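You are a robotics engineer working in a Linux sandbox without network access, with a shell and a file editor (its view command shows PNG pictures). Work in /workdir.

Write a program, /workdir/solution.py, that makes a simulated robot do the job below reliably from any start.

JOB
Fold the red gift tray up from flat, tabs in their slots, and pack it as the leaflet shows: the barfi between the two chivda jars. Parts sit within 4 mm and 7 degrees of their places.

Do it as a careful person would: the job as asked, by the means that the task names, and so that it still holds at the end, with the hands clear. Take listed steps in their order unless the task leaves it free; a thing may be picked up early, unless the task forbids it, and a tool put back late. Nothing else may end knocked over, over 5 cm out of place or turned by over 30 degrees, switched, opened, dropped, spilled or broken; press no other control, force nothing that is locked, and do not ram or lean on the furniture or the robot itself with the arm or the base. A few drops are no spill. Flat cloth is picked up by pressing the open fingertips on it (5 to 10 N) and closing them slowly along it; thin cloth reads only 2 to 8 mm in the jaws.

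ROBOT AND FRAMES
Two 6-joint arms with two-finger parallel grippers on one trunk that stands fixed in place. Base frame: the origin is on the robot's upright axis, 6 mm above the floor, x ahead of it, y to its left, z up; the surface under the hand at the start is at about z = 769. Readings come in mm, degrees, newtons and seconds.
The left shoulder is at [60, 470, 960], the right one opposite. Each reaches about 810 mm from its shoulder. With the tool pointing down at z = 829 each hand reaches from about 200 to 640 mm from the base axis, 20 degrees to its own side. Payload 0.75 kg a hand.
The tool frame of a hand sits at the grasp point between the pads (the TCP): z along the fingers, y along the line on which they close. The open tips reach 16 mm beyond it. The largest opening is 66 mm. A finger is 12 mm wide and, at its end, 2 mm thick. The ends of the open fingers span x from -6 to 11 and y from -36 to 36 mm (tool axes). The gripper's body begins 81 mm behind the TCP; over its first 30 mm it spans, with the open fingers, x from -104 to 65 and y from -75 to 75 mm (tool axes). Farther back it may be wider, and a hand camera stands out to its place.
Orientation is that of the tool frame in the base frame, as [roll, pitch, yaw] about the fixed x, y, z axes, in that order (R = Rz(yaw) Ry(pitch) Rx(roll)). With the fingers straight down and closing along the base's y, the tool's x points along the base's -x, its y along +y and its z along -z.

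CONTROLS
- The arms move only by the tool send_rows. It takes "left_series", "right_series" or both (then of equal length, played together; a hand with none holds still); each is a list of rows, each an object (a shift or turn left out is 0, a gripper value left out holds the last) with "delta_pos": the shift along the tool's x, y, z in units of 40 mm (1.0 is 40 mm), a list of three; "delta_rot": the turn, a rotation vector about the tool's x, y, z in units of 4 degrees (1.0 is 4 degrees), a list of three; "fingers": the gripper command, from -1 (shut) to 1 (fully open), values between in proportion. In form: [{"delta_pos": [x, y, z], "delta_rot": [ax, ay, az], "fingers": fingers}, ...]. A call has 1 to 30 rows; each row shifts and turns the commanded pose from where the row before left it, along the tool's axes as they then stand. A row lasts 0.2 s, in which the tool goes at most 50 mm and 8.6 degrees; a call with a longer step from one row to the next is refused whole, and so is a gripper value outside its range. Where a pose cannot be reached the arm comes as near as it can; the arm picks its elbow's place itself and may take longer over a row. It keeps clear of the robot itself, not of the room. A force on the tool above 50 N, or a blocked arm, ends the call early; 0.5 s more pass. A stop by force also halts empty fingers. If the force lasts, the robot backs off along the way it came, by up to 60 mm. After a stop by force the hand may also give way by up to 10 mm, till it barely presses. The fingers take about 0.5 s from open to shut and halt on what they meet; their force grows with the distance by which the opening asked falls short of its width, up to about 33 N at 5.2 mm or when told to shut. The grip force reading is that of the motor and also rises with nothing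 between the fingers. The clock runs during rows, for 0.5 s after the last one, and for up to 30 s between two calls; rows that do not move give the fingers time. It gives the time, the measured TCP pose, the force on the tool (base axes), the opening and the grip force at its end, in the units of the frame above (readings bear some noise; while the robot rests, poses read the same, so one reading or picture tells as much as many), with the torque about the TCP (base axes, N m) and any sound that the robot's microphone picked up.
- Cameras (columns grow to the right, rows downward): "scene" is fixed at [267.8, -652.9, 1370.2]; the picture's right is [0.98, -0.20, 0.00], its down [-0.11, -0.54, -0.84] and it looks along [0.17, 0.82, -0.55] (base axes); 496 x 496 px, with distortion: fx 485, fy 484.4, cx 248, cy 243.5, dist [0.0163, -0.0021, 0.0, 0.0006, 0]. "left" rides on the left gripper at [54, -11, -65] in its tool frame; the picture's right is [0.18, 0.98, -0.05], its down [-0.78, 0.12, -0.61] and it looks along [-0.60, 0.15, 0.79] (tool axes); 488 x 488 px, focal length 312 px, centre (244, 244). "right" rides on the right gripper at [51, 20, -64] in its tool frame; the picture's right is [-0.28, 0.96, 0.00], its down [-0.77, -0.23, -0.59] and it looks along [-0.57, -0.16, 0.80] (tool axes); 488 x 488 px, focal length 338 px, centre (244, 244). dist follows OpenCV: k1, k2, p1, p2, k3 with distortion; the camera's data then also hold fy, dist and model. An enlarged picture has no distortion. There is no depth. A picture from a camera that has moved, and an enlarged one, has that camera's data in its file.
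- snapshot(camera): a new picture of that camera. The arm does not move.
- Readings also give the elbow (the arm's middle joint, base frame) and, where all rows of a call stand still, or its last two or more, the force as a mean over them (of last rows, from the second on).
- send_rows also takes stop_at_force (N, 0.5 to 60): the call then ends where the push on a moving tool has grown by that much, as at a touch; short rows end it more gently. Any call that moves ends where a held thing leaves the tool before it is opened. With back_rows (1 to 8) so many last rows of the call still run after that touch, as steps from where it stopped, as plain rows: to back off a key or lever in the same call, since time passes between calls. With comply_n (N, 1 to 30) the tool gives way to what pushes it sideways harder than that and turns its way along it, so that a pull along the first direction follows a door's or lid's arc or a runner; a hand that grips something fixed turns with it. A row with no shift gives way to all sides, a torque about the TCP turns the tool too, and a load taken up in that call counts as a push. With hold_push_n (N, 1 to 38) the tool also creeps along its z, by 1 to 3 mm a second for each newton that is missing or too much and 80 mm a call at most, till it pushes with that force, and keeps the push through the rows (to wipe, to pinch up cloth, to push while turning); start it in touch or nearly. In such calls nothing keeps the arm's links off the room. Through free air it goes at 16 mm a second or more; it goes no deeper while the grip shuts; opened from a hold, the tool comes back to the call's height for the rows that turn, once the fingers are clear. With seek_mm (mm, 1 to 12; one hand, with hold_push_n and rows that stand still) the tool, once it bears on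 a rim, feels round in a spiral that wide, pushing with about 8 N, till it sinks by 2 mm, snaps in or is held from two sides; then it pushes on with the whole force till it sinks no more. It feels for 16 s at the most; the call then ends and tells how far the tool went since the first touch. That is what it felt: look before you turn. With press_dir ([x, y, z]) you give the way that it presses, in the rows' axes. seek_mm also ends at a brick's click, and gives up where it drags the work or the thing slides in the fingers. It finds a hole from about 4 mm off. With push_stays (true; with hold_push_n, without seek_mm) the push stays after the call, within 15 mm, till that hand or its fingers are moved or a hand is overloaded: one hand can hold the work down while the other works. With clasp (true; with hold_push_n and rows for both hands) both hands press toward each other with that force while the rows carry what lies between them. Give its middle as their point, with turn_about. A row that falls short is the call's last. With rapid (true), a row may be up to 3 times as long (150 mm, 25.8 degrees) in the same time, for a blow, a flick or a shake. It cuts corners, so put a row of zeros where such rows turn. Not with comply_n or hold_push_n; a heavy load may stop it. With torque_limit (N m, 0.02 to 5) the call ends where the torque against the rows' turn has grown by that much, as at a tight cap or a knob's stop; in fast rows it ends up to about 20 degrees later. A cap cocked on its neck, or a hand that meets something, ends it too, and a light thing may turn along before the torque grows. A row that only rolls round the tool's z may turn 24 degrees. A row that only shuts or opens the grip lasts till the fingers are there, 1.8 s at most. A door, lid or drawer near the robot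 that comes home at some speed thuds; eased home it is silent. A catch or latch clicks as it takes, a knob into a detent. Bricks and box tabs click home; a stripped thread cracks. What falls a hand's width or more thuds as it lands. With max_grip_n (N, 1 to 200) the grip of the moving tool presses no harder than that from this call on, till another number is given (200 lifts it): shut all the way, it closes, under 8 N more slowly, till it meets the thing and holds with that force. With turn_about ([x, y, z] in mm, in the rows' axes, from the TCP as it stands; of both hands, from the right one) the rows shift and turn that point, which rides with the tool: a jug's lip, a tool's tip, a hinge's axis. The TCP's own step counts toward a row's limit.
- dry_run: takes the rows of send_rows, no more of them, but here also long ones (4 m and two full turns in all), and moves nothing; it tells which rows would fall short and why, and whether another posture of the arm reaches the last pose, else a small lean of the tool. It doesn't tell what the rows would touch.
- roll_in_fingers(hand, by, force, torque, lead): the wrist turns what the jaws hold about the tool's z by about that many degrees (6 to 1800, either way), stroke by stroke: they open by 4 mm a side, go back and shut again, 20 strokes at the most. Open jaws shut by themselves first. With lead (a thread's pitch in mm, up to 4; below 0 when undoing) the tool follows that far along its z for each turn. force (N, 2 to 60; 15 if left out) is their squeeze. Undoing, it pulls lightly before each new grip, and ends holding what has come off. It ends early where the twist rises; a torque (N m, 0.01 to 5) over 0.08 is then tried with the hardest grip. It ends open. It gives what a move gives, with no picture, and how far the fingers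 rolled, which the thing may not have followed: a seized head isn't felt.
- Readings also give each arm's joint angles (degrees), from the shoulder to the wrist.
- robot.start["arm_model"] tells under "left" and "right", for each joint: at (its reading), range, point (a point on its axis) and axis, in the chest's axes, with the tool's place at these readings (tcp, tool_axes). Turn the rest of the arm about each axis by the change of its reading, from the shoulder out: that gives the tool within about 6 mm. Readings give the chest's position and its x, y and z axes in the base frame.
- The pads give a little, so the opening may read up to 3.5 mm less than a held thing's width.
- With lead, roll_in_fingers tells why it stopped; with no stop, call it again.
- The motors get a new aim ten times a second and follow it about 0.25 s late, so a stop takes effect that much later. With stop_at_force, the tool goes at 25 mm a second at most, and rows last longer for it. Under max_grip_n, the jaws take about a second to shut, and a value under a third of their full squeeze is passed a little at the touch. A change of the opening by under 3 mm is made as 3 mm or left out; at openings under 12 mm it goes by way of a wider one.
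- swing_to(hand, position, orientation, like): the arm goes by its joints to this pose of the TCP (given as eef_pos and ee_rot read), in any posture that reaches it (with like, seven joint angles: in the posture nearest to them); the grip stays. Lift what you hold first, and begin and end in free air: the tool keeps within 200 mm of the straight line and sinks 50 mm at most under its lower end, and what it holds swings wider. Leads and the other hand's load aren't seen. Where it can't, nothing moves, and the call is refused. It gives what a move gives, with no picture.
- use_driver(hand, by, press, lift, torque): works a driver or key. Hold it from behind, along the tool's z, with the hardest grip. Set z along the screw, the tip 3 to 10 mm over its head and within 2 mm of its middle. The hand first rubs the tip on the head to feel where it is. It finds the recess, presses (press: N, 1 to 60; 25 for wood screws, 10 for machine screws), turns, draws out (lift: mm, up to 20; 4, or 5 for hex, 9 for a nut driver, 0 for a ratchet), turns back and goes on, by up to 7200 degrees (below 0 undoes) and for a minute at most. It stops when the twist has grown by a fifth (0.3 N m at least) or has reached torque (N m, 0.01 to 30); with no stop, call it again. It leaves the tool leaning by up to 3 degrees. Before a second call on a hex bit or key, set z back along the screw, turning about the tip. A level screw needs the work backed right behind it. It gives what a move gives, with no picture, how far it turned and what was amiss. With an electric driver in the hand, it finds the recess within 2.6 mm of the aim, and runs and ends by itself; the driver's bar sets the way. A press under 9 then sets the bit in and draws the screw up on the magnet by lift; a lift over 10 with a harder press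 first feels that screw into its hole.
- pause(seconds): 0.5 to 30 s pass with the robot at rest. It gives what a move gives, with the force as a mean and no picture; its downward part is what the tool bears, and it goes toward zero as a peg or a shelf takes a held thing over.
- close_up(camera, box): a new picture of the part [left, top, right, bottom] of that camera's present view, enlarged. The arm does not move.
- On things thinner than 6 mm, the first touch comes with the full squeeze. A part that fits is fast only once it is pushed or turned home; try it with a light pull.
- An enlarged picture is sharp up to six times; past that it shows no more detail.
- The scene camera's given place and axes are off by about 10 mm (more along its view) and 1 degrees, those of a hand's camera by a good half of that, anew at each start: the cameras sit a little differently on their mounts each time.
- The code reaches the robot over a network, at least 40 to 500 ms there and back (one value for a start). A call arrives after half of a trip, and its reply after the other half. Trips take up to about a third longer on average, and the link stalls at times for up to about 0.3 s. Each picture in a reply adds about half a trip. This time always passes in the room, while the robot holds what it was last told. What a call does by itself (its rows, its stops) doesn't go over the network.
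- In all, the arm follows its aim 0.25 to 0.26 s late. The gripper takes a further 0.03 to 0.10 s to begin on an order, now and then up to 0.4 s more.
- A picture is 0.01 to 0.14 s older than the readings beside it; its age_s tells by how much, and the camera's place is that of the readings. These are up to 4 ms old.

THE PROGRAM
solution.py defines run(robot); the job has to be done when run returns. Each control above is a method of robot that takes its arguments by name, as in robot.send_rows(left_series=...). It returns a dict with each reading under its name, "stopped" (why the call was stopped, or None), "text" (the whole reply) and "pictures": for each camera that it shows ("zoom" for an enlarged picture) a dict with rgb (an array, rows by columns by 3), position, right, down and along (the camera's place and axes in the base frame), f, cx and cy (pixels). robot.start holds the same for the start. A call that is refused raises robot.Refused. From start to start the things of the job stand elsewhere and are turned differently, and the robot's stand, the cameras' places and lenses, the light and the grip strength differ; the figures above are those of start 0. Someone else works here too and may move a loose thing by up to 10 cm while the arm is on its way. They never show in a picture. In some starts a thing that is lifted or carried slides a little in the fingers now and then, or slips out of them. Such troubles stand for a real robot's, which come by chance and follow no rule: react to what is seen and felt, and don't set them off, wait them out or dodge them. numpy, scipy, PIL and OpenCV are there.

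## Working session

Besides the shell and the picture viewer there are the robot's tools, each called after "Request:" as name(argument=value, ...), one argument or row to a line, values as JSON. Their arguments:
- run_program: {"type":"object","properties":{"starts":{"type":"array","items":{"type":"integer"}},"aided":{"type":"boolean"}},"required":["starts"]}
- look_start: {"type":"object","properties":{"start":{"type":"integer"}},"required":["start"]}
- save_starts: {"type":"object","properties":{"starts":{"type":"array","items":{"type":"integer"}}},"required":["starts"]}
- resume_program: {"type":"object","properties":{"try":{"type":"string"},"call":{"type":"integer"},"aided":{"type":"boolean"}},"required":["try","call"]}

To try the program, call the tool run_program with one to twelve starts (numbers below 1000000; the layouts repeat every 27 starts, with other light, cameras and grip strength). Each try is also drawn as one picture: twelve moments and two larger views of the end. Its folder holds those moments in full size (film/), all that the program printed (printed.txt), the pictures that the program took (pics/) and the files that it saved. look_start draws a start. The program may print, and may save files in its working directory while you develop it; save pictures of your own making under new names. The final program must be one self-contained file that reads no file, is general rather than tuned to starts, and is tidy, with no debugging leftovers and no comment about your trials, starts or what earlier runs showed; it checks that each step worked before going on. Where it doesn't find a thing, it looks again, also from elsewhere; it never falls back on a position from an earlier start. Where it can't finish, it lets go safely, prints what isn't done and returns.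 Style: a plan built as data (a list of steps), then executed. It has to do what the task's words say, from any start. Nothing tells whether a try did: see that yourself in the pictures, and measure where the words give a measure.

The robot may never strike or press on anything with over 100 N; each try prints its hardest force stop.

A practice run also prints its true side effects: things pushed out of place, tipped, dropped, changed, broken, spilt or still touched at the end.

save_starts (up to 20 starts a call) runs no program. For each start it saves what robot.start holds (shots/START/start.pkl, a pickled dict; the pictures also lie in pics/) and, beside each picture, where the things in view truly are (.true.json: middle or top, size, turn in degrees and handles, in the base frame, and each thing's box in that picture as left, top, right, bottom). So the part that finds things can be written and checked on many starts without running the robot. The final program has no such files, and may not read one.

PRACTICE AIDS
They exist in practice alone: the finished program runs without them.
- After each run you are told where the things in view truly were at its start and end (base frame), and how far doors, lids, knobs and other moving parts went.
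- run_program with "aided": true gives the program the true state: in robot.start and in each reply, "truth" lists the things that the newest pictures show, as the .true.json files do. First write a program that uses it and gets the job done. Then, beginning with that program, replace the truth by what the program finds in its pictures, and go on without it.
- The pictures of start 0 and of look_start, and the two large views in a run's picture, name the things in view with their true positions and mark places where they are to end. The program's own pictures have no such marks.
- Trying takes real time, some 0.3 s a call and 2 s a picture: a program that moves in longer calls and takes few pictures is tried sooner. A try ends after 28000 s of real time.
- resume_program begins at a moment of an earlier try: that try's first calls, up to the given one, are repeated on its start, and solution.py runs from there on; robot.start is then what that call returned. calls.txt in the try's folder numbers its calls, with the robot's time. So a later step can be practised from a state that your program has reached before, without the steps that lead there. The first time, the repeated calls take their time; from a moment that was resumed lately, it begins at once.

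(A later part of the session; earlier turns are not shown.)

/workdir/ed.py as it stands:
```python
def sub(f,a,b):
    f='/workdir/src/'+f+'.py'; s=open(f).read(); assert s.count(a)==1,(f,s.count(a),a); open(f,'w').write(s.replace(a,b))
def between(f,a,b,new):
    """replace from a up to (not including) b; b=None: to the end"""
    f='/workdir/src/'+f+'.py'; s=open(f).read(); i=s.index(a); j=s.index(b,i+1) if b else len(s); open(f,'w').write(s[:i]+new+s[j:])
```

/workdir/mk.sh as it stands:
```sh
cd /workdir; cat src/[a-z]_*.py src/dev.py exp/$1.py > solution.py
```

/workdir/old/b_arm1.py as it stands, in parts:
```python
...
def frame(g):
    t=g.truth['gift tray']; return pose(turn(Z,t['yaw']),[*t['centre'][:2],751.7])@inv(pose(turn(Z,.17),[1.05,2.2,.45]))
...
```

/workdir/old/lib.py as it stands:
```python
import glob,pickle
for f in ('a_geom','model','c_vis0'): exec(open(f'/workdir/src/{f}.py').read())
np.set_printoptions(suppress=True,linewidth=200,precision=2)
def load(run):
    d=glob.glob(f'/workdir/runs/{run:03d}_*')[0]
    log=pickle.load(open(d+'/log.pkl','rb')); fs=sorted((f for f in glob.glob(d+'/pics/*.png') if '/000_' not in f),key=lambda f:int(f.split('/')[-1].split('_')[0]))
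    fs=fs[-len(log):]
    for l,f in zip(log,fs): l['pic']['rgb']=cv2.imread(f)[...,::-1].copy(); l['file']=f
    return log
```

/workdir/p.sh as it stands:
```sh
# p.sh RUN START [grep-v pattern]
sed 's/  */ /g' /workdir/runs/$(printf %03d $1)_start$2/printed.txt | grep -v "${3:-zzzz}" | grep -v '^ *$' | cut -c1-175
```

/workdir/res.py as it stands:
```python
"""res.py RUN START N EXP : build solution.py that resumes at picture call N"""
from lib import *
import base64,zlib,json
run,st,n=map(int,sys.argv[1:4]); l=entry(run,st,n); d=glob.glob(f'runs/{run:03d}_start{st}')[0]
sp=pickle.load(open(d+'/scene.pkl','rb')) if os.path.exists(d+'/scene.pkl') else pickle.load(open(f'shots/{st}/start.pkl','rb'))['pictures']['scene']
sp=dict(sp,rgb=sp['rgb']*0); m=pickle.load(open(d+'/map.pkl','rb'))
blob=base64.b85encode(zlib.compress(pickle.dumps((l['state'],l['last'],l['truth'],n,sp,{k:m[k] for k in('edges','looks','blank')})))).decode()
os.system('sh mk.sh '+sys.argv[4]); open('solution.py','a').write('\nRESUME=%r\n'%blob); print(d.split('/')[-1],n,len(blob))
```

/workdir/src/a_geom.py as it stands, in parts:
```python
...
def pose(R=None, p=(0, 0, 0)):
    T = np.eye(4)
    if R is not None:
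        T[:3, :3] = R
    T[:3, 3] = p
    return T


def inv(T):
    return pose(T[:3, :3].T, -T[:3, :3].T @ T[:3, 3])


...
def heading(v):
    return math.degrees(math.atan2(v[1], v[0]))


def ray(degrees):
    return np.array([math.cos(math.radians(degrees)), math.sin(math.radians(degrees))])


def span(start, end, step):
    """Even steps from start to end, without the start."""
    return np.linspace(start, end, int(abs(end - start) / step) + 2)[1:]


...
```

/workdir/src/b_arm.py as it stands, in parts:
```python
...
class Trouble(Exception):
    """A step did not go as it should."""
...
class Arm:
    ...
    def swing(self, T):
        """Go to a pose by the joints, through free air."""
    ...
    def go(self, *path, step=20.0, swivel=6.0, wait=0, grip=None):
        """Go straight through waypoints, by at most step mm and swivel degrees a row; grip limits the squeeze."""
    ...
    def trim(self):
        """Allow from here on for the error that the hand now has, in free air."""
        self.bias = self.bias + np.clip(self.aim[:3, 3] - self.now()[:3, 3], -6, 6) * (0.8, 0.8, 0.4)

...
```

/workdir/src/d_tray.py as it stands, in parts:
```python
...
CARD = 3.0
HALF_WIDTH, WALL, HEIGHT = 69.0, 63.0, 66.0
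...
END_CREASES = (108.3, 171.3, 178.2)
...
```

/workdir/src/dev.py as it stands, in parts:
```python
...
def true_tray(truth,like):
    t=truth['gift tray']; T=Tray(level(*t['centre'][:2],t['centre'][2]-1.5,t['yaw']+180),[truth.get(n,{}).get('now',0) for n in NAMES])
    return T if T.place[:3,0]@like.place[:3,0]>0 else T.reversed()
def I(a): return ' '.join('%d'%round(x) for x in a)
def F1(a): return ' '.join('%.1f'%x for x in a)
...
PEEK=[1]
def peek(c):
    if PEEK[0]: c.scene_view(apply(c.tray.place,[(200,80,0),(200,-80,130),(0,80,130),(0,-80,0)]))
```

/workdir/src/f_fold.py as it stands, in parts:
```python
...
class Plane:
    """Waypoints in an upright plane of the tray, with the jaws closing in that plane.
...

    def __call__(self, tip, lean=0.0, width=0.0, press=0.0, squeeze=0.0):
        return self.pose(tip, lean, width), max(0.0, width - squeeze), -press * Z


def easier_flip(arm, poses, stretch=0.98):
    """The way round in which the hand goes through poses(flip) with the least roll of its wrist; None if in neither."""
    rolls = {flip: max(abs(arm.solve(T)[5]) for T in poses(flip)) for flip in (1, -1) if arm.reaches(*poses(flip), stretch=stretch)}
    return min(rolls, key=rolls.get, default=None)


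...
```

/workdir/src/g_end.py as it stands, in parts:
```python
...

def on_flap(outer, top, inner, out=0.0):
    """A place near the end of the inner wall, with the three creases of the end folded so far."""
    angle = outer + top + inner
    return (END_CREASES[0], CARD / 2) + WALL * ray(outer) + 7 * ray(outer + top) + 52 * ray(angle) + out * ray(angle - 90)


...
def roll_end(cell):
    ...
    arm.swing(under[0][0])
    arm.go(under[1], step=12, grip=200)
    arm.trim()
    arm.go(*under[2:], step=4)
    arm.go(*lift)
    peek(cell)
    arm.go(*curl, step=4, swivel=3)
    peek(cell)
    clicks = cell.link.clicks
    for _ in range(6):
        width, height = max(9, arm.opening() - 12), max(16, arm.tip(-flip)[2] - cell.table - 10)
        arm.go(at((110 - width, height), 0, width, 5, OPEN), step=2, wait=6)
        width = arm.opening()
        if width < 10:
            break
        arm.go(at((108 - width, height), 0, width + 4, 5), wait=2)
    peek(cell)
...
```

View /workdir/pics/m1.png

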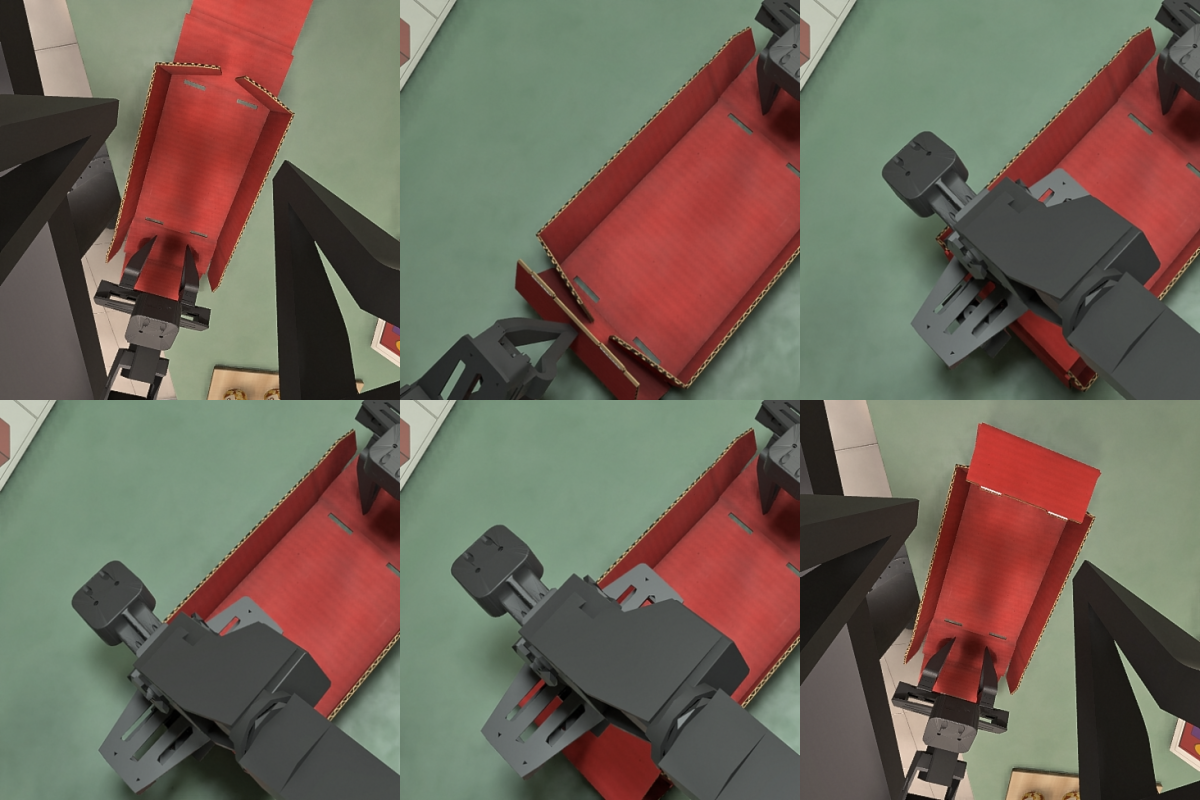

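```bash
cd /workdir; for r in $(grep -l -i "click" runs/02*/printed.txt); do echo $r; done; sh p.sh 24 11 | cut -c1-200 | head -20;  sh p.sh 25 11 | head -14; sh p.sh 26 11 | head -12
```

```text
runs/020_start11/printed.txt
runs/024_start11/printed.txt
soft t411 tips [-101.9 1.6 25.5] [-110.2 1.6 25.5] err [-0.6 1.5 0.5] F [-4. -2. 3.] w 8.3 14.0 | [394 111 753] y-86 t0 bw=83 fw=83 lbe=90 lfe=90 liw=120 low=90 lwt=59 rfe=-10
slide t412 tips [-101.5 1.4 24.8] [-109.9 1.3 24.8] err [-0.2 1.3 2.8] F [-3. -4. 15.] w 8.4 14.5 | [394 111 753] y-86 t0 bw=83 fw=83 lbe=90 lfe=90 liw=119 low=90 lwt=59 rfe=-
slide t415 tips [-101.1 1.7 23. ] [-109.7 1.7 22.9] err [0.1 1.6 5. ] F [-3. -3. 27.] w 8.6 13.8 | [394 111 753] y-86 t0 bw=83 fw=83 lbe=90 lfe=90 liw=118 low=90 lwt=60 rfe=-1
slide t417 tips [-101.4 2.2 16.4] [-110.3 2.2 16.4] err [-0.5 2.1 2.4] F [-2. -2. 26.] w 8.9 13.0 | [394 111 753] y-86 t0 bw=83 fw=83 lbe=89 lfe=89 liw=117 low=90 lwt=61 rfe=-
slide t419 tips [-101.5 2.2 10.3] [-110.4 2.1 10.2] err [-0.5 2. 0.3] F [ 0. 1. 27.] w 8.9 12.8 | [394 111 753] y-86 t0 bw=83 fw=83 lbe=89 lfe=89 liw=116 low=90 lwt=63 rfe=-10
hard t421 tips [-101.5 1.4 9.5] [-109.7 1.4 9.5] err [-0.2 1.3 -0.7] F [-3. -1. 6.] w 8.2 33.5 | [394 111 753] y-86 t0 bw=83 fw=83 lbe=89 lfe=89 liw=116 low=90 lwt=63 rfe=-10
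tilt t423 tips [-101.9 1.6 8.8] [-110.5 1.5 9.6] err [-0.7 1.5 -0.7] F [-7. -4. 5.] w 8.6 32.4 | [394 111 753] y-86 t0 bw=83 fw=83 lbe=90 lfe=90 liw=111 low=90 lwt=68 rfe=-10
tilt t424 tips [-101. 3.8 12.1] [-111.1 3.7 13.7] err [-0.8 3.7 3.4] F [-11. -7. 11.] w 10.3 32.7 | [395 111 755] y-86 t1 bw=83 fw=83 lbe=90 lfe=90 liw=106 low=90 lwt=73 rfe=-
EXTRA {'heard': 'click, click'}
tilt t426 tips [-100.6 5.3 11.6] [-115.1 5.2 15.3] err [-2.7 5.2 4.3] F [-13. -8. 13.] w 14.9 32.9 | [396 111 756] y-87 t1 bw=84 fw=84 lbe=90 lfe=90 liw=100 low=90 lwt=79 rfe=
tilt t428 tips [-100.2 6.4 9.4] [-119.7 6.2 16.2] err [-4.9 6.3 4. ] F [-13. -8. 12.] w 20.6 33.0 | [397 110 756] y-87 t1 bw=84 fw=84 lbe=90 lfe=90 liw=100 low=90 lwt=80 rfe=-
back t431 tips [-101.8 1.2 10.7] [-110. 1.2 10.7] err [-0.4 1.1 -1.2] F [ 9. 7. -2.] w 8.2 33.2 | [397 110 755] y-87 t1 bw=84 fw=84 lbe=89 lfe=89 liw=120 low=90 lwt=59 row=1
open t433 tips [-85.6 1. 14.8] [-125.9 0.8 14.7] err [-0.8 0.8 -0.2] F [ 5. 4. -6.] w 40.3 0.6 | [397 110 756] y-87 t1 bw=84 fw=84 lbe=89 lfe=89 liw=105 low=89 lwt=59 row=1
up t435 tips [-102.5 -0. 98.6] [-102.5 -0. 98.6] err [-0.5 0. -1.4] F [-5. -5. -0.] w 0.0 24.8 | [397 110 753] y-87 t0 bw=82 fw=84 lbe=81 lfe=82 liw=70 low=51 lwt=44 rfe=-10
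over t437 tips [-101.9 -0.4 69.7] [-101.9 -0.4 69.7] err [ 0.1 -0.4 -0.2] F [1. 1. 7.] w 0.0 25.1 | [397 110 753] y-87 t0 bw=82 fw=84 lbe=82 lfe=82 liw=71 low=51 lwt=44 rfe=-1
press t439 tips [-99. -0.2 69.3] [-99. -0.2 69.3] err [ 2.8 -0.4 2.3] F [ 1. 1. 13.] w 0.0 24.1 | [397 110 753] y-87 t0 bw=83 fw=84 lbe=86 lfe=83 liw=71 low=53 lwt=44 rfe=-10
press t440 tips [-98.1 -0.4 68.7] [-98.1 -0.4 68.7] err [ 3.7 -0.4 1.7] F [-3. -3. 18.] w 0.0 24.6 | [397 110 753] y-87 t0 bw=83 fw=84 lbe=87 lfe=83 liw=74 low=54 lwt=42 rfe=-
press t442 tips [-98.5 -0.8 67.6] [-98.5 -0.8 67.6] err [ 3.3 -0.8 0.6] F [ 3. 2. 20.] w 0.0 24.8 | [397 110 753] y-87 t0 bw=84 fw=84 lbe=87 lfe=84 liw=75 low=54 lwt=41 rfe=-1
press t444 tips [-98.2 -0.4 67.1] [-98.2 -0.4 67.1] err [ 3.6 -0.5 0.1] F [ 4. 4. 26.] w 0.0 24.6 | [397 110 753] y-87 t0 bw=84 fw=85 lbe=88 lfe=84 liw=78 low=55 lwt=39 rfe=-1
up t445 tips [-100.2 -1.3 129.6] [-100.2 -1.3 129.6] err [ 1.8 -1.2 -0.4] F [ 1. 1. -4.] w 0.0 24.6 | [396 111 753] y-87 t0 bw=82 fw=85 lbe=81 lfe=83 liw=70 low=50 lwt=39 rfe=
open t430 tips [-94.9 -1.5 6.9] [-136.7 -1.6 22.3] err [-2.6 -1.6 -1.1] F [ 8. 6. -6.] w 44.6 0.1 | [397 110 753] y-87 t0 bw=87 fw=86 lbe=89 lfe=89 liw=100 low=89 lwt=78
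open t433 tips [-84.5 -0.4 14.8] [-126.1 -0.6 14.7] err [-0.4 -0.6 -0.3] F [ 7. 6. -4.] w 41.6 0.0 | [397 110 753] y-87 t0 bw=87 fw=87 lbe=89 lfe=89 liw=100 low=89 lwt=78
up t435 tips [-101.9 0.1 98.2] [-101.9 0.1 98.2] err [ 0.1 0. -1.8] F [-4. -5. -1.] w 0.0 26.0 | [397 110 753] y-87 t0 bw=87 fw=87 lbe=89 lfe=89 liw=100 low=89 lwt=78 rfe=-12
over t437 tips [-101.9 -1.1 68.6] [-101.9 -1.1 68.6] err [ 0.1 -1.1 -1.4] F [0. 1. 4.] w 0.0 26.3 | [397 110 753] y-87 t0 bw=87 fw=87 lbe=89 lfe=89 liw=100 low=89 lwt=78 rfe=-
press t439 tips [-101.8 -1.4 65.5] [-101.8 -1.4 65.5] err [ 0.1 -1.4 -1.5] F [-0. 2. 7.] w 0.0 25.5 | [397 110 753] y-87 t0 bw=87 fw=87 lbe=89 lfe=89 liw=100 low=89 lwt=78 rfe
press t440 tips [-101.6 -1.2 65.5] [-101.6 -1.2 65.5] err [ 0.4 -1.2 -1.5] F [ 1. 2. 12.] w 0.0 25.5 | [397 110 753] y-87 t0 bw=87 fw=87 lbe=89 lfe=89 liw=100 low=89 lwt=78 rf
press t442 tips [-101.3 -0.9 65.5] [-101.3 -0.9 65.5] err [ 0.6 -0.9 -1.5] F [ 1. 3. 18.] w 0.0 25.5 | [397 110 753] y-87 t0 bw=87 fw=87 lbe=89 lfe=89 liw=100 low=90 lwt=80 rf
press t443 tips [-101.6 -1.2 63.7] [-101.6 -1.2 63.7] err [ 0.3 -1.2 -3.3] F [ 4. 5. 22.] w 0.0 25.4 | [397 110 753] y-87 t0 bw=87 fw=87 lbe=89 lfe=89 liw=88 low=90 lwt=91 rfe
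press t445 tips [-101.5 -1.1 62.9] [-101.5 -1.1 62.9] err [ 0.4 -1.1 -4.1] F [ 2. 5. 29.] w 0.0 25.6 | [397 110 753] y-87 t0 bw=87 fw=87 lbe=89 lfe=89 liw=85 low=89 lwt=94 rfe
up t447 tips [-97.5 -1.7 130.9] [-97.5 -1.7 130.9] err [ 4.5 -1.6 0.9] F [ 0. 1. -5.] w 0.0 25.4 | [394 112 753] y-86 t0 bw=87 fw=87 lbe=89 lfe=89 liw=85 low=89 lwt=93 rfe=-12
```

```bash
cd /workdir; python3 - <<'E'
from ed import *
between('f_fold','    def __call__(self, tip','def easier_flip','''    def __call__(self, tip, lean=0.0, width=0.0, press=0.0, squeeze=0.0, toward=270):
        return self.pose(tip, lean, width), max(0.0, width - squeeze), self.frame[:3, :3] @ (0, *(press * ray(toward)))


''')
between('g_end','def on_flap','    clicks = cell.link.clicks','''def on_flap(outer, top, inner, along=52.0, out=0.0):
    """A place on the back of the inner wall, with the three creases of the end folded so far."""
    angle = outer + top + inner
    return (END_CREASES[0], CARD / 2) + WALL * ray(outer) + 7 * ray(outer + top) + along * ray(angle) + out * ray(angle - 90)


def roll_stroke(at):
    """The waypoints in which a finger gets under the end flap, lifts it, creases its top, and curls it over the ears.

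    Pushed at its end, the flap would bend at the last crease alone, so the top is creased by a push close beside it."""
    def astride(tip, height, press):
        across = (110, height) - tip
        return at(tip, heading(across), np.linalg.norm(across), press)

    under = [at((260, 100), -47), at((255, 14), -47), at((255, 3), -47), at((231, 3), -47, 0, 2)]
    lift = [at(on_flap(0, 0, a), -47) for a in span(0, 45, 4)] + [at(on_flap(a, 11, 33), -47, min(24, a)) for a in span(0, 56, 4)]
    lift += [at(on_flap(56 + 10 * t, 11 - 5 * t, 33 - 12 * t, 52 - 44 * t, 2), -47, 24) for t in span(0, 1, 0.15)]
    crease = [at(on_flap(a, 6, 21, 8, 2), -47, 24, 3, toward=200) for a in span(66, 90, 5)]
    crease += [at(on_flap(90, 10 + 80 * t, 25, 8, 1.5), -47 + 7 * t, 24, 10 + 16 * t, toward=220 + 45 * t) for t in span(0, 1, 0.1)]
    curl = [astride(on_flap(90, *row, 1.5), height, press) for *row, height, press in
            ((85, 20, 16, 50, 8), (75, 25, 30, 50, 4), (75, 30, 48, 48, 3), (80, 48, 50, 38, 3))]
    return under, lift, crease, curl


def roll_flip(cell, tray, stretch=0.98):
    def poses(flip):
        at = Plane(tray, 0, 0, 0, flip)
        return [at.pose(tip, lean, width) for *tip, lean, width in (
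            (260, 100, -47, 0), (255, 3, -47, 0), (135, 112, -47, 24), (95, 62, -40, 24), (70, 62, -18, 42), (60, 35, 0, 50),
            (101, 15, 15, 9), (90, 110, 0, 36))]

    return easier_flip(cell.left, poses, stretch)


def roll_end(cell):
    arm, flip = cell.left, roll_flip(cell, cell.tray)
    if flip is None:
        raise Trouble("the end flap is out of reach")
    at = Plane(cell.tray, 0, 0, 0, flip)
    under, lift, crease, curl = roll_stroke(at)
    arm.swing(under[0][0])
    arm.go(under[1], step=12, grip=200)
    arm.trim()
    arm.go(*under[2:], step=4)
    arm.go(*lift)
    peek(cell)
    arm.go(*crease[:8])
    peek(cell)
    arm.go(*crease[8:], wait=2)
    peek(cell)
    arm.go(*curl[:2], step=4, swivel=3)
    peek(cell)
    arm.go(*curl[2:], step=4, swivel=3)
    peek(cell)
''')
sub('dev','''(0,80,130),(0,-80,0)]))''','''(0,80,130),(0,-80,0)]))
    if PEEK[0] and TRUTH: T=true_tray(TRUTH,c.tray); print('   #%d peek'%c.link.n,I(T.angles),F1((inv(c.tray.place)@c.W@T.place)[:3,3]))''')
E
python3 res.py 41 2 183 e5
```

```text
041_start2 183 56200
```

Request:
resume_program(
  try="041_start2",
  call=183,
  aided=true,
)

```text
start 2: the program ran to its end; ended at 408 s after 38 calls; force stops 1, the hardest at 58 N; side effects: gift right side is still touched; gift left inner is still touched; picture: runs/044_start2/film.png
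truly, at the start (base frame, mm): gift tray middle [487.0, 83.0, 810.0], turned -110.0 degrees; barfi pack middle [656.0, -256.0, 835.0], turned 7.0 degrees; chivda jar middle [461.0, -238.0, 844.0], turned -94.0 degrees; chivda jar middle [546.0, -239.0, 844.0], turned -97.0 degrees; gift tray right front ear middle [348.0, -12.0, 810.0], turned to 0.0 degrees (shut 90.0, open 0.0); gift tray front wall middle [392.0, 117.0, 810.0], turned to 0.0 degrees (shut 90.0, open 0.0); gift tray right outer wall middle [440.0, -49.0, 810.0], turned to 0.0 degrees (shut 90.0, open 0.0); gift tray right wall top middle [428.0, -82.0, 810.0], turned to 0.0 degrees (shut 90.0, open 0.0); gift tray right inner wall middle [417.0, -114.0, 810.0], turned to 0.0 degrees (shut 90.0, open 0.0); snack board middle [562.0, -249.0, 813.0], turned -99.0 degrees; gift tray left front ear middle [439.0, 244.0, 810.0], turned to 0.0 degrees (shut 90.0, open 0.0); gift tray right back ear middle [535.0, -79.0, 810.0], turned to 0.0 degrees (shut 90.0, open 0.0); gift tray back wall middle [582.0, 49.0, 810.0], turned to 0.0 degrees (shut 90.0, open 0.0); gift tray left outer wall middle [534.0, 215.0, 810.0], turned to 0.0 degrees (shut 90.0, open 0.0); gift tray left wall top middle [546.0, 248.0, 810.0], turned to 0.0 degrees (shut 90.0, open 0.0); gift tray left back ear middle [626.0, 178.0, 810.0], turned to 0.0 degrees (shut 90.0, open 0.0)
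truly, at the end (base frame, mm): gift tray middle [398.0, 247.0, 810.0], turned -111.0 degrees; barfi pack middle [656.0, -256.0, 835.0], turned 7.0 degrees; chivda jar middle [461.0, -238.0, 844.0], turned -94.0 degrees; chivda jar middle [546.0, -239.0, 844.0], turned -97.0 degrees; gift tray left wall top middle [434.0, 341.0, 875.0], turned to 41.5 degrees (shut 90.0, open 0.0); gift tray right outer wall middle [348.0, 116.0, 810.0], turned to -0.0 degrees (shut 90.0, open 0.0); gift tray left inner wall middle [422.0, 310.0, 876.0], turned to 45.6 degrees (shut 90.0, open 0.0); gift tray right wall top middle [336.0, 84.0, 810.0], turned to 0.1 degrees (shut 90.0, open 0.0); gift tray left outer wall middle [436.0, 346.0, 841.0], turned to 94.8 degrees (shut 90.0, open 0.0); gift tray left back ear middle [477.0, 317.0, 846.0], turned to 111.3 degrees (shut 90.0, open 0.0); gift tray left front ear middle [386.0, 352.0, 846.0], turned to 111.5 degrees (shut 90.0, open 0.0); gift tray right back ear middle [424.0, 92.0, 838.0], turned to -4.9 degrees (shut 90.0, open 0.0); gift tray right inner wall middle [324.0, 52.0, 810.0], turned to -0.1 degrees (shut 90.0, open 0.0); gift tray right front ear middle [275.0, 149.0, 838.0], turned to -7.8 degrees (shut 90.0, open 0.0); gift tray back wall middle [470.0, 220.0, 840.0], turned to 75.5 degrees (shut 90.0, open 0.0); gift tray front wall middle [326.0, 275.0, 840.0], turned to 75.5 degrees (shut 90.0, open 0.0)
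truly, parts that move: gift tray right front ear turns from 90 (shut) to 0 (open) degrees: 0 at the start, -7.8 to 0 on the way, -7.8 at the end; gift tray front wall turns from 90 (shut) to 0 (open) degrees: 0 at the start, 0 to 89.9 on the way, 75.5 at the end; gift tray right outer wall turns from 90 (shut) to 0 (open) degrees: 0 at the start, 0 to 0.3 on the way, -0 at the end; gift tray right wall top turns from 90 (shut) to 0 (open) degrees: 0 at the start, 0 to 0.1 on the way, 0.1 at the end; gift tray right inner wall turns from 90 (shut) to 0 (open) degrees: 0 at the start, -0.1 to 0 on the way, -0.1 at the end; gift tray left front ear turns from 90 (shut) to 0 (open) degrees: 0 at the start, -7.8 to 134.1 on the way, 111.5 at the end; gift tray right back ear turns from 90 (shut) to 0 (open) degrees: 0 at the start, -4.9 to 0 on the way, -4.9 at the end; gift tray back wall turns from 90 (shut) to 0 (open) degrees: 0 at the start, 0 to 90 on the way, 75.5 at the end
```

```bash
cd /workdir; sh p.sh 44 2 'fold_ear\|l grip\|l slide\|l rise'
```

```text
#185 t334 look l at 394 256 71 | 82 79 -8 -5 -8 -5 0 0 15 0 0 1 | ex 0.99 || err 1.0 -1.3 0.0 -0.2 | 81 80 -8 -5 -8 -5 0 0 12 0 0 0
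 #187 r hold_down tips -121.9 -27.2 21.0 / -122.0 22.8 20.6 err -0.0 -2.1 0.6 F -14 3 2 w 50.0 0.0
 #188 r hold_down tips -122.5 -26.0 8.6 / -122.3 24.0 8.2 err -0.5 -0.8 2.2 F 7 -1 26 w 50.0 0.1
#198 t361 look l at 394 256 71 | 82 80 74 -5 -8 -5 0 0 14 0 0 1 | ex 0.98 || err 0.8 -1.5 0.0 -0.3 | 81 80 74 -5 -8 -5 0 0 12 0 0 0
#208 t382 look l at 394 257 71 | 82 81 75 76 -8 -5 -1 0 14 0 0 1 | ex 0.97 || err 1.1 -1.3 0.0 -0.2 | 81 81 74 74 -8 -5 0 0 12 0 0 0
 #210 l roll_end tips 254.0 1.2 12.8 / 254.0 1.2 12.8 err -1.1 1.3 -1.1 F 1 0 2 w 0.0 26.2
 #211 l roll_end tips 233.8 0.2 2.2 / 233.8 0.2 2.2 err 2.7 0.2 -0.7 F 9 -9 -4 w 0.0 25.6
 #213 l roll_end tips 141.6 0.4 73.8 / 158.6 0.5 55.7 err 4.2 0.6 -0.2 F 3 -1 5 w 24.8 0.1
 #214 peek 76 75 81 81 -8 -5 62 6 24 0 0 0 -1.1 1.3 0.0
 #215 l roll_end tips 91.3 -1.0 77.1 / 109.1 -1.4 59.3 err -7.1 -1.4 0.6 F 8 -10 4 w 25.2 0.7
 #216 peek 76 75 112 112 -8 -5 95 15 34 0 0 0 -1.1 1.3 0.0
 #217 l roll_end tips 85.9 -1.2 68.5 / 105.9 -1.9 52.4 err -7.0 -1.7 5.9 F -2 -4 25 w 25.6 9.0
 #218 peek 75 75 110 110 -8 -5 95 42 42 0 0 0 -1.1 1.3 0.0
 #219 l roll_end tips 84.8 -1.1 68.6 / 123.0 -0.8 56.4 err 13.0 -0.6 6.3 F 7 -4 8 w 40.1 0.1
 #220 peek 75 76 112 112 -8 -5 96 44 38 0 0 0 -1.1 1.3 0.0
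 STOPPED stopped in row 8 (left hand): the force on the tool passed its limit at 58 N (the readings are from after the stop); the commanded pose is now the measured one
 #221 l roll_end tips 78.6 -7.0 68.5 / 129.0 -5.5 68.1 err 0.0 0.0 0.0 F 0 0 4 w 50.4 0.1
FAIL Trouble('the left hand was stopped: stopped in row 8 (left hand): the force on the tool passed its limit at 58 N (the readings are from after the stop); the commanded pos
```

```bash
cd /workdir && ls . src exp && wc -l src/*.py && cat src/a_geom.py src/b_arm.py
```

```text
.:
ed.py
exp
last.sh
lib.py
mk.sh
mont.py
old
p.sh
pics
res.py
runs
shots
solution.py
src
start0
summ.py
t1.py
t2.py
t3.py
t4.py
t5.py
t6.py
t7.py
t8.py
t9.py
v1.py
v2.py
v3.py

exp:
e1.py
e2.py
e3.py
e4.py
e5.py
e6.py

src:
a_geom.py
b_arm.py
c_see.py
d_tray.py
dev.py
e_cell.py
f_fold.py
g_end.py
h_move.py
model.py
  154 src/a_geom.py
  204 src/b_arm.py
  137 src/c_see.py
  171 src/d_tray.py
   82 src/dev.py
  159 src/e_cell.py
  121 src/f_fold.py
  143 src/g_end.py
  100 src/h_move.py
    1 src/model.py
 1272 total
import contextlib
import math

import cv2
import numpy as np
from scipy.ndimage import grey_erosion, map_coordinates
from scipy.optimize import least_squares
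from scipy.spatial.transform import Rotation

X, Y, Z = np.eye(3)
SIDE = {"left": 1.0, "right": -1.0}


def unit(v):
    v = np.asarray(v, float)
    return v / np.linalg.norm(v)


def rotvec(v):
    return cv2.Rodrigues(np.asarray(v, float))[0]


def turn(axis, degrees):
    return rotvec(unit(axis) * math.radians(degrees))


def log_rot(R):
    return Rotation.from_matrix(R).as_rotvec()


def pose(R=None, p=(0, 0, 0)):
    T = np.eye(4)
    if R is not None:
        T[:3, :3] = R
    T[:3, 3] = p
    return T


def inv(T):
    return pose(T[:3, :3].T, -T[:3, :3].T @ T[:3, 3])


def apply(T, points):
    return np.asarray(points, float) @ T[:3, :3].T + T[:3, 3]


def about(point, axis, degrees):
    R = turn(axis, degrees)
    return pose(R, np.asarray(point, float) - R @ point)


def facing(z, y):
    """Tool axes with the fingers along z, closing as nearly as can be along y."""
    z = unit(z)
    x = unit(np.cross(y, z))
    return np.column_stack([x, np.cross(z, x), z])


def gap(A, B):
    """Distance and angle between two poses."""
    return np.linalg.norm(A[:3, 3] - B[:3, 3]), math.degrees(np.linalg.norm(log_rot(A[:3, :3].T @ B[:3, :3])))


def blend(A, B, t):
    return pose(A[:3, :3] @ rotvec(t * log_rot(A[:3, :3].T @ B[:3, :3])), A[:3, 3] + t * (B[:3, 3] - A[:3, 3]))


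def small(x):
    """The pose made of a shift in mm and a rotation vector in degrees."""
    return pose(rotvec(np.radians(x[3:6])), x[:3])


def level(x, y, z, yaw):
    return pose(turn(Z, yaw), (x, y, z))


def heading(v):
    return math.degrees(math.atan2(v[1], v[0]))


def ray(degrees):
    return np.array([math.cos(math.radians(degrees)), math.sin(math.radians(degrees))])


def span(start, end, step):
    """Even steps from start to end, without the start."""
    return np.linspace(start, end, int(abs(end - start) / step) + 2)[1:]


def raised(T, by):
    return pose(None, by * Z) @ T


def at_tip(R, point, finger=0, width=0.0):
    """The tool pose that puts the tip of one finger (-1 or 1; 0 is midway) at a point."""
    return pose(R, np.asarray(point, float) - R @ (3, finger * width / 2, 16))


class Chain:
    """Kinematics of one arm, from the model that the robot gives."""

    def __init__(self, start, hand):
        m = start["arm_model"][hand]
        used = [i for i, a in enumerate(m["axis"]) if np.any(a)]
        chest = np.array(start["chest position"])
        self.used = used
        self.at = np.array(m["at"])[used]
        self.range = np.array(m["range"])[used]
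        self.points = np.array(m["point"])[used] + chest
        self.axes = np.array(m["axis"])[used]
        self.home = pose(Rotation.from_matrix(np.array(m["tool_axes"]).T).as_matrix(), m["tcp"] + chest)
        self.shoulder = self.points[1]
        self.sign = np.sign(self.axes[0][2])
        upper = self.points[2] - self.shoulder
        self.upper = np.linalg.norm(upper)
        self.crook = math.acos(upper[2] / self.upper) * np.sign(np.cross(Z, upper) @ self.axes[1]) - math.radians(self.at[1])
        self.fore = np.linalg.norm(self.points[4] - self.points[2])
        self.hand = np.linalg.norm(self.home[:3, 3] - self.points[4])

    def forward(self, q):
        """The tool's pose, and the joints' points and axes, at the joint angles q."""
        T, points, axes = np.eye(4), [], []
        for p, a, d in zip(self.points, self.axes, np.asarray(q) - self.at):
            points.append(apply(T, p))
            axes.append(T[:3, :3] @ a)
            T = T @ about(p, a, d)
        return T @ self.home, np.array(points), np.array(axes)

    def stretch(self, T):
        return np.linalg.norm(T[:3, 3] - self.hand * T[:3, 2] - self.shoulder) / (self.upper + self.fore)

    def solve(self, T, near=None):
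        """Joint angles for a pose, elbow up, with the wrist flipped as near as can be to other angles; None if it is too far."""
        w = T[:3, 3] - self.hand * T[:3, 2] - self.shoulder
        d = np.linalg.norm(w)
        if not 120 < d < self.upper + self.fore - 1:
            return None
        waist = math.atan2(w[1], w[0])
        line = math.acos(w[2] / d)
        upper = line - math.acos((self.upper ** 2 + d * d - self.fore ** 2) / (2 * self.upper * d))
        fore = line + math.acos((self.fore ** 2 + d * d - self.upper ** 2) / (2 * self.fore * d))
        R = (rotvec(Z * waist) @ rotvec(Y * fore)).T @ T[:3, :3]
        s = self.sign
        flip = 1.0 if R[:2, 2] @ ray(0 if near is None else s * near[3]) > 0 or (near is None and R[2, 2] < 0.85) else -1.0
        return np.degrees([s * waist, upper - self.crook, fore - upper + self.crook, s * math.atan2(flip * R[1, 2], flip * R[0, 2]),
                           flip * math.acos(np.clip(R[2, 2], -1, 1)), s * math.atan2(flip * R[2, 1], -flip * R[2, 0])])

    def loads(self, q):
        """The torques of the arm's own weight on its joints, and those of one newton at the tool."""
        T, points, axes = self.forward(q)
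        weight = np.zeros(6)
        for p, kg, n in ((points[1:3].mean(0), 0.8, 2), (points[[2, 4]].mean(0), 0.95, 3), (apply(T, [-15, 0, -120]), 0.85, 6)):
            weight[:n] += kg * 9.81e-3 * (np.cross(p - points, -Z) * axes).sum(1)[:n]
        return weight, np.cross(axes, T[:3, 3] - points) / 1000


# ---------------------------------------------------------------- the arms

OPEN = 66.0
PLATE_EDGE, PLATE_TOP = 205.0, 835.0  # bounds of the plate on which the arms stand
# Balls that cover a gripper's body, in the tool's axes.
HAND = np.array([(0, -52, -100, 30), (0, 0, -100, 30), (0, 52, -100, 30), (0, 0, -135, 42), (0, 0, -175, 42), (0, 0, -215, 42),
                 (-78, 0, -105, 35), (-45, 0, -130, 25)], float)
GIVE = np.array([0.7, 0.18, 0.2, 2.0, 0.8, 5.0])  # degrees that each joint yields to one N m
# A joint rests off its command by: its load, a constant, its friction, and friction that grows with the load.
LAG = np.array([[0, 0, 0.3, 0], [0.14, 0, 0.25, 0.065], [0.15, 0, 0.55, 0], [1.3, 0, 0.25, 0], [0, 0, 0.3, 0], [5, 0, 0.45, 0]])
LAG_DOUBT = np.array([[0.01, 0.1, 0.3, 0.01], [0.1, 0.1, 0.2, 0.04], [0.1, 0.1, 0.3, 0.04], [0.6, 0.1, 0.3, 0.2], [0.5, 0.1, 0.3, 0.2], [2, 0.1, 0.4, 0.5]])


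class Trouble(Exception):
    """A step did not go as it should."""


class Link:
    """Calls the robot, and keeps its newest readings and the count of clicks heard."""

    def __init__(self, robot):
        self.robot, self.last, self.clicks = robot, robot.start, 0

    def call(self, control, **arguments):
        try:
            reply = getattr(self.robot, control)(**arguments)
        except self.robot.Refused as why:
            raise Trouble(f"{control} was refused: {why}") from None
        if "left_eef_pos" in reply:
            self.last = reply
        self.clicks += str(reply.get("heard")).count("click")
        return reply


class Arm:
    """Moves a hand through true poses: it makes up for the joints' offsets, sag and friction.

    A waypoint is a pose, or a tuple of pose, opening and, if wanted, the force to press with."""

    def __init__(self, link, hand):
        self.link, self.hand, self.chain = link, hand, Chain(link.last, hand)
        self.given_mount = inv(self.read()) @ camera_pose(link.last["pictures"][hand])
        self.errors = np.zeros(15)  # of the six joints, the camera's place and turn, and the place of the arm's foot
        self.lag, self.rests = LAG.copy(), []
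        self.sent = self.aim = self.read()
        self.way, self.push, self.bias = np.zeros(6), np.zeros(3), np.zeros(3)
        self.width = self.opening()

    def reading(self, name):
        return self.link.last[f"{self.hand}_{name}"]

    def read(self):
        return pose(Rotation.from_euler("xyz", self.reading("ee_rot"), degrees=True).as_matrix(), self.reading("eef_pos"))

    def joints(self):
        return np.array(self.reading("joint angles"))[self.chain.used]

    def opening(self):
        return self.reading("grip_width")

    def true(self, read, q, errors):
        return pose(None, errors[12:15]) @ self.chain.forward(q + errors[:6])[0] @ inv(self.chain.forward(q)[0]) @ read

    def now(self):
        return self.true(self.read(), self.joints(), self.errors)

    def mount(self):
        return self.given_mount @ small(self.errors[6:12])

    def tip(self, finger=0):
        return apply(self.now(), (3, finger * self.opening() / 2, 16))

    def solve(self, T, near=None):
        """The true joint angles for a true pose, or None."""
        q = self.chain.solve(pose(None, -self.errors[12:]) @ T, near)
        return q if q is not None and np.all(q > self.chain.range[:, 0]) and np.all(q < self.chain.range[:, 1]) else None

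    def stretch(self, T):
        return self.chain.stretch(pose(None, -self.errors[12:]) @ T)

    def reaches(self, *path, stretch=0.98):
        """Whether the arm can go through these poses with room in every joint, and without its wrist coming straight."""
        room, last = 6 + (0.98 - stretch) * 100, None
        for T in path:
            hand = np.vstack([apply(T, HAND[:, :3]) - HAND[:, 3:], apply(T, [(0, 0, -10), (25, 0, -60)]) - 45])[:, ::2]
            free = np.all(np.any(hand > (PLATE_EDGE + 3 * room - 18, PLATE_TOP + 10), axis=1))
            q = self.solve(T, last) if free and 1.2 - stretch < self.stretch(T) < stretch else None
            if q is None or np.any(q < self.chain.range[:, 0] + room) or np.any(q > self.chain.range[:, 1] - room):
                return False
            if last is not None:
                bends = np.linalg.norm(np.linspace(last[4] * ray(last[3]), q[4] * ray(q[3]), 6), axis=1)
                if bends.min() < room + 3 or abs(q[5] - last[5]) > 150 or q[4] * last[4] < 0:
                    return False
            last = q
        return True

    def swing_to_first(self, poses):
        """Swing to the first of these poses to which there is a way, and tell whether there was one."""
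        for T in poses:
            if self.reaches(T, stretch=0.96):
                with contextlib.suppress(Trouble):
                    self.swing(T)
                    return True
        return False

    def balls(self, T, width):
        """Centres and radii of balls that cover the hand and the arm with the tool at T."""
        fingers = [(1, s * (width / 2 + 0.22 * d), 16 - d, 7 + 0.2 * d) for s in (-1, 1) for d in (4, 12, 21, 31, 43, 57, 73)]
        hand = np.vstack([fingers, HAND, (*self.mount()[:3, 3], 15)])
        centres, radii, q = apply(T, hand[:, :3]), hand[:, 3], self.solve(T)
        if q is None:
            return centres, radii
        p = self.chain.forward(q)[1] + self.errors[12:]
        return np.vstack([centres, np.linspace(p[1], p[2], 7), np.linspace(p[2], p[4], 7)]), np.r_[radii, np.full(14, 50)]

    def lowest(self, T):
        centres, radii = self.balls(T, OPEN)
        return (centres[:, 2] - radii)[centres[:, 0] > PLATE_EDGE].min(initial=T[2, 3])

    def leaning(self, point, lean, roll=0.0, aside=0.0):
        """Tool axes with the fingers down, tipped away from the shoulder by lean and to its left by aside."""
        return turn(Z, heading(point - self.chain.shoulder)) @ turn(X, aside) @ turn(Y, -lean) @ facing(-Z, Y) @ turn(Z, roll)

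    def _terms(self, weight):
        return np.column_stack([weight, np.ones(6), -self.way, -self.way * np.abs(weight)])

    def _command(self, q, push):
        weight, lever = self.chain.loads(q)
        return q - self.errors[:6] - (self.lag * self._terms(weight)).sum(1) + GIVE * (lever @ push)

    def _solve(self, T, near=None):
        q = self.solve(pose(None, self.bias) @ T, near)
        if q is None:
            raise Trouble(f"the {self.hand} hand does not reach there")
        return q

    def _learn(self, command, moved):
        """Refit the lag of the joints with where they have now come to rest in free air."""
        self.rests.append((self._terms(self.chain.loads(command)[0]) * moved[:, None], self.joints() - command))
        for j in range(6):
            A, b = np.array([r[0][j] for r in self.rests]), np.array([r[1][j] for r in self.rests])
            self.lag[j] = LAG[j] + np.linalg.solve(A.T @ A + np.diag((0.1 / LAG_DOUBT[j]) ** 2), A.T @ np.clip(b - A @ LAG[j], -2, 2))

    def swing(self, T):
        """Go to a pose by the joints, through free air."""
        self.bias, self.push = np.zeros(3), np.zeros(3)
        q = self._solve(T)
        change = q - self.joints() - self.errors[:6]
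        self.way = np.sign(change)
        command = self._command(q, self.push)
        S = self.chain.forward(command)[0]
        reply = self.link.call("swing_to", hand=self.hand, position=S[:3, 3].tolist(), like=np.insert(command, 2, 0).tolist(),
                               orientation=Rotation.from_matrix(S[:3, :3]).as_euler("xyz", degrees=True).tolist())
        self.sent, self.aim = S, T
        self._check(reply)
        self._learn(command, np.abs(change) > 2)

    def go(self, *path, step=20.0, swivel=6.0, wait=0, grip=None):
        """Go straight through waypoints, by at most step mm and swivel degrees a row; grip limits the squeeze."""
        rows, sent, aim, width, push = [], self.sent, self.aim, self.width, self.push
        last = self.solve(pose(None, self.bias) @ aim, self.joints())
        for point in path:
            T, w, F = (*point, np.zeros(3))[:3] if isinstance(point, tuple) else (point, width, np.zeros(3))
            for t in span(0, 1, 1 / max(1e-3, *np.divide(gap(aim, T), (step, swivel)))):
                q = self._solve(blend(aim, T, t), self.joints() if last is None else last)
                if last is not None:
                    self.way = np.clip(self.way + (q - last) / 0.15, -1, 1)
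                last, first, S = q, sent, self.chain.forward(self._command(q, push + t * (F - push)))[0]
                for part in span(0, 1, 1 / max(1e-3, *np.divide(gap(first, S), (48, 8.3)))):
                    D = inv(sent) @ blend(first, S, part)
                    sent = blend(first, S, part)
                    rows.append({"delta_pos": (D[:3, 3] / 40).tolist(), "delta_rot": (np.degrees(log_rot(D[:3, :3])) / 4).tolist(),
                                 "fingers": float(np.clip(2 * (width + t * (w - width)) / OPEN - 1, -1, 1))})
                sent = S
            aim, width, push = T, w, np.asarray(F, float)
        self.sent, self.aim, self.width, self.push = sent, aim, width, push
        rows += [{}] * wait
        for i in range(0, len(rows), 30):
            self._check(self.link.call("send_rows", **{self.hand + "_series": rows[i:i + 30]}, **({"max_grip_n": grip} if grip else {})))

    def _check(self, reply):
        """After a stop or a shortfall the robot holds the pose that it has got to."""
        why = reply.get("stopped") or next((key for key in reply if "out of reach" in key), None)
        if why:
            self.sent, self.aim, self.width = self.read(), self.now(), self.opening()
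            self.bias, self.push = np.zeros(3), np.zeros(3)
            raise Trouble(f"the {self.hand} hand was stopped: {why}")

    def trim(self):
        """Allow from here on for the error that the hand now has, in free air."""
        self.bias = self.bias + np.clip(self.aim[:3, 3] - self.now()[:3, 3], -6, 6) * (0.8, 0.8, 0.4)

    def grip(self, width, force=None, wait=2):
        self.go((self.aim, width, self.push), wait=wait, grip=force)

    def drawn_in(self, T):
        """The pose T, or the nearest one toward the shoulder if it is too far."""
        inward = unit((self.chain.shoulder - T[:3, 3]) * (1, 1, 0))
        return next((S for d in range(0, 300, 5) for S in [pose(None, d * inward) @ T] if self.stretch(S) < 0.98), T)

    def rise(self, by):
        self.go(*[self.drawn_in(raised(self.aim, part * by)) for part in (0.3, 0.6, 1)])
```

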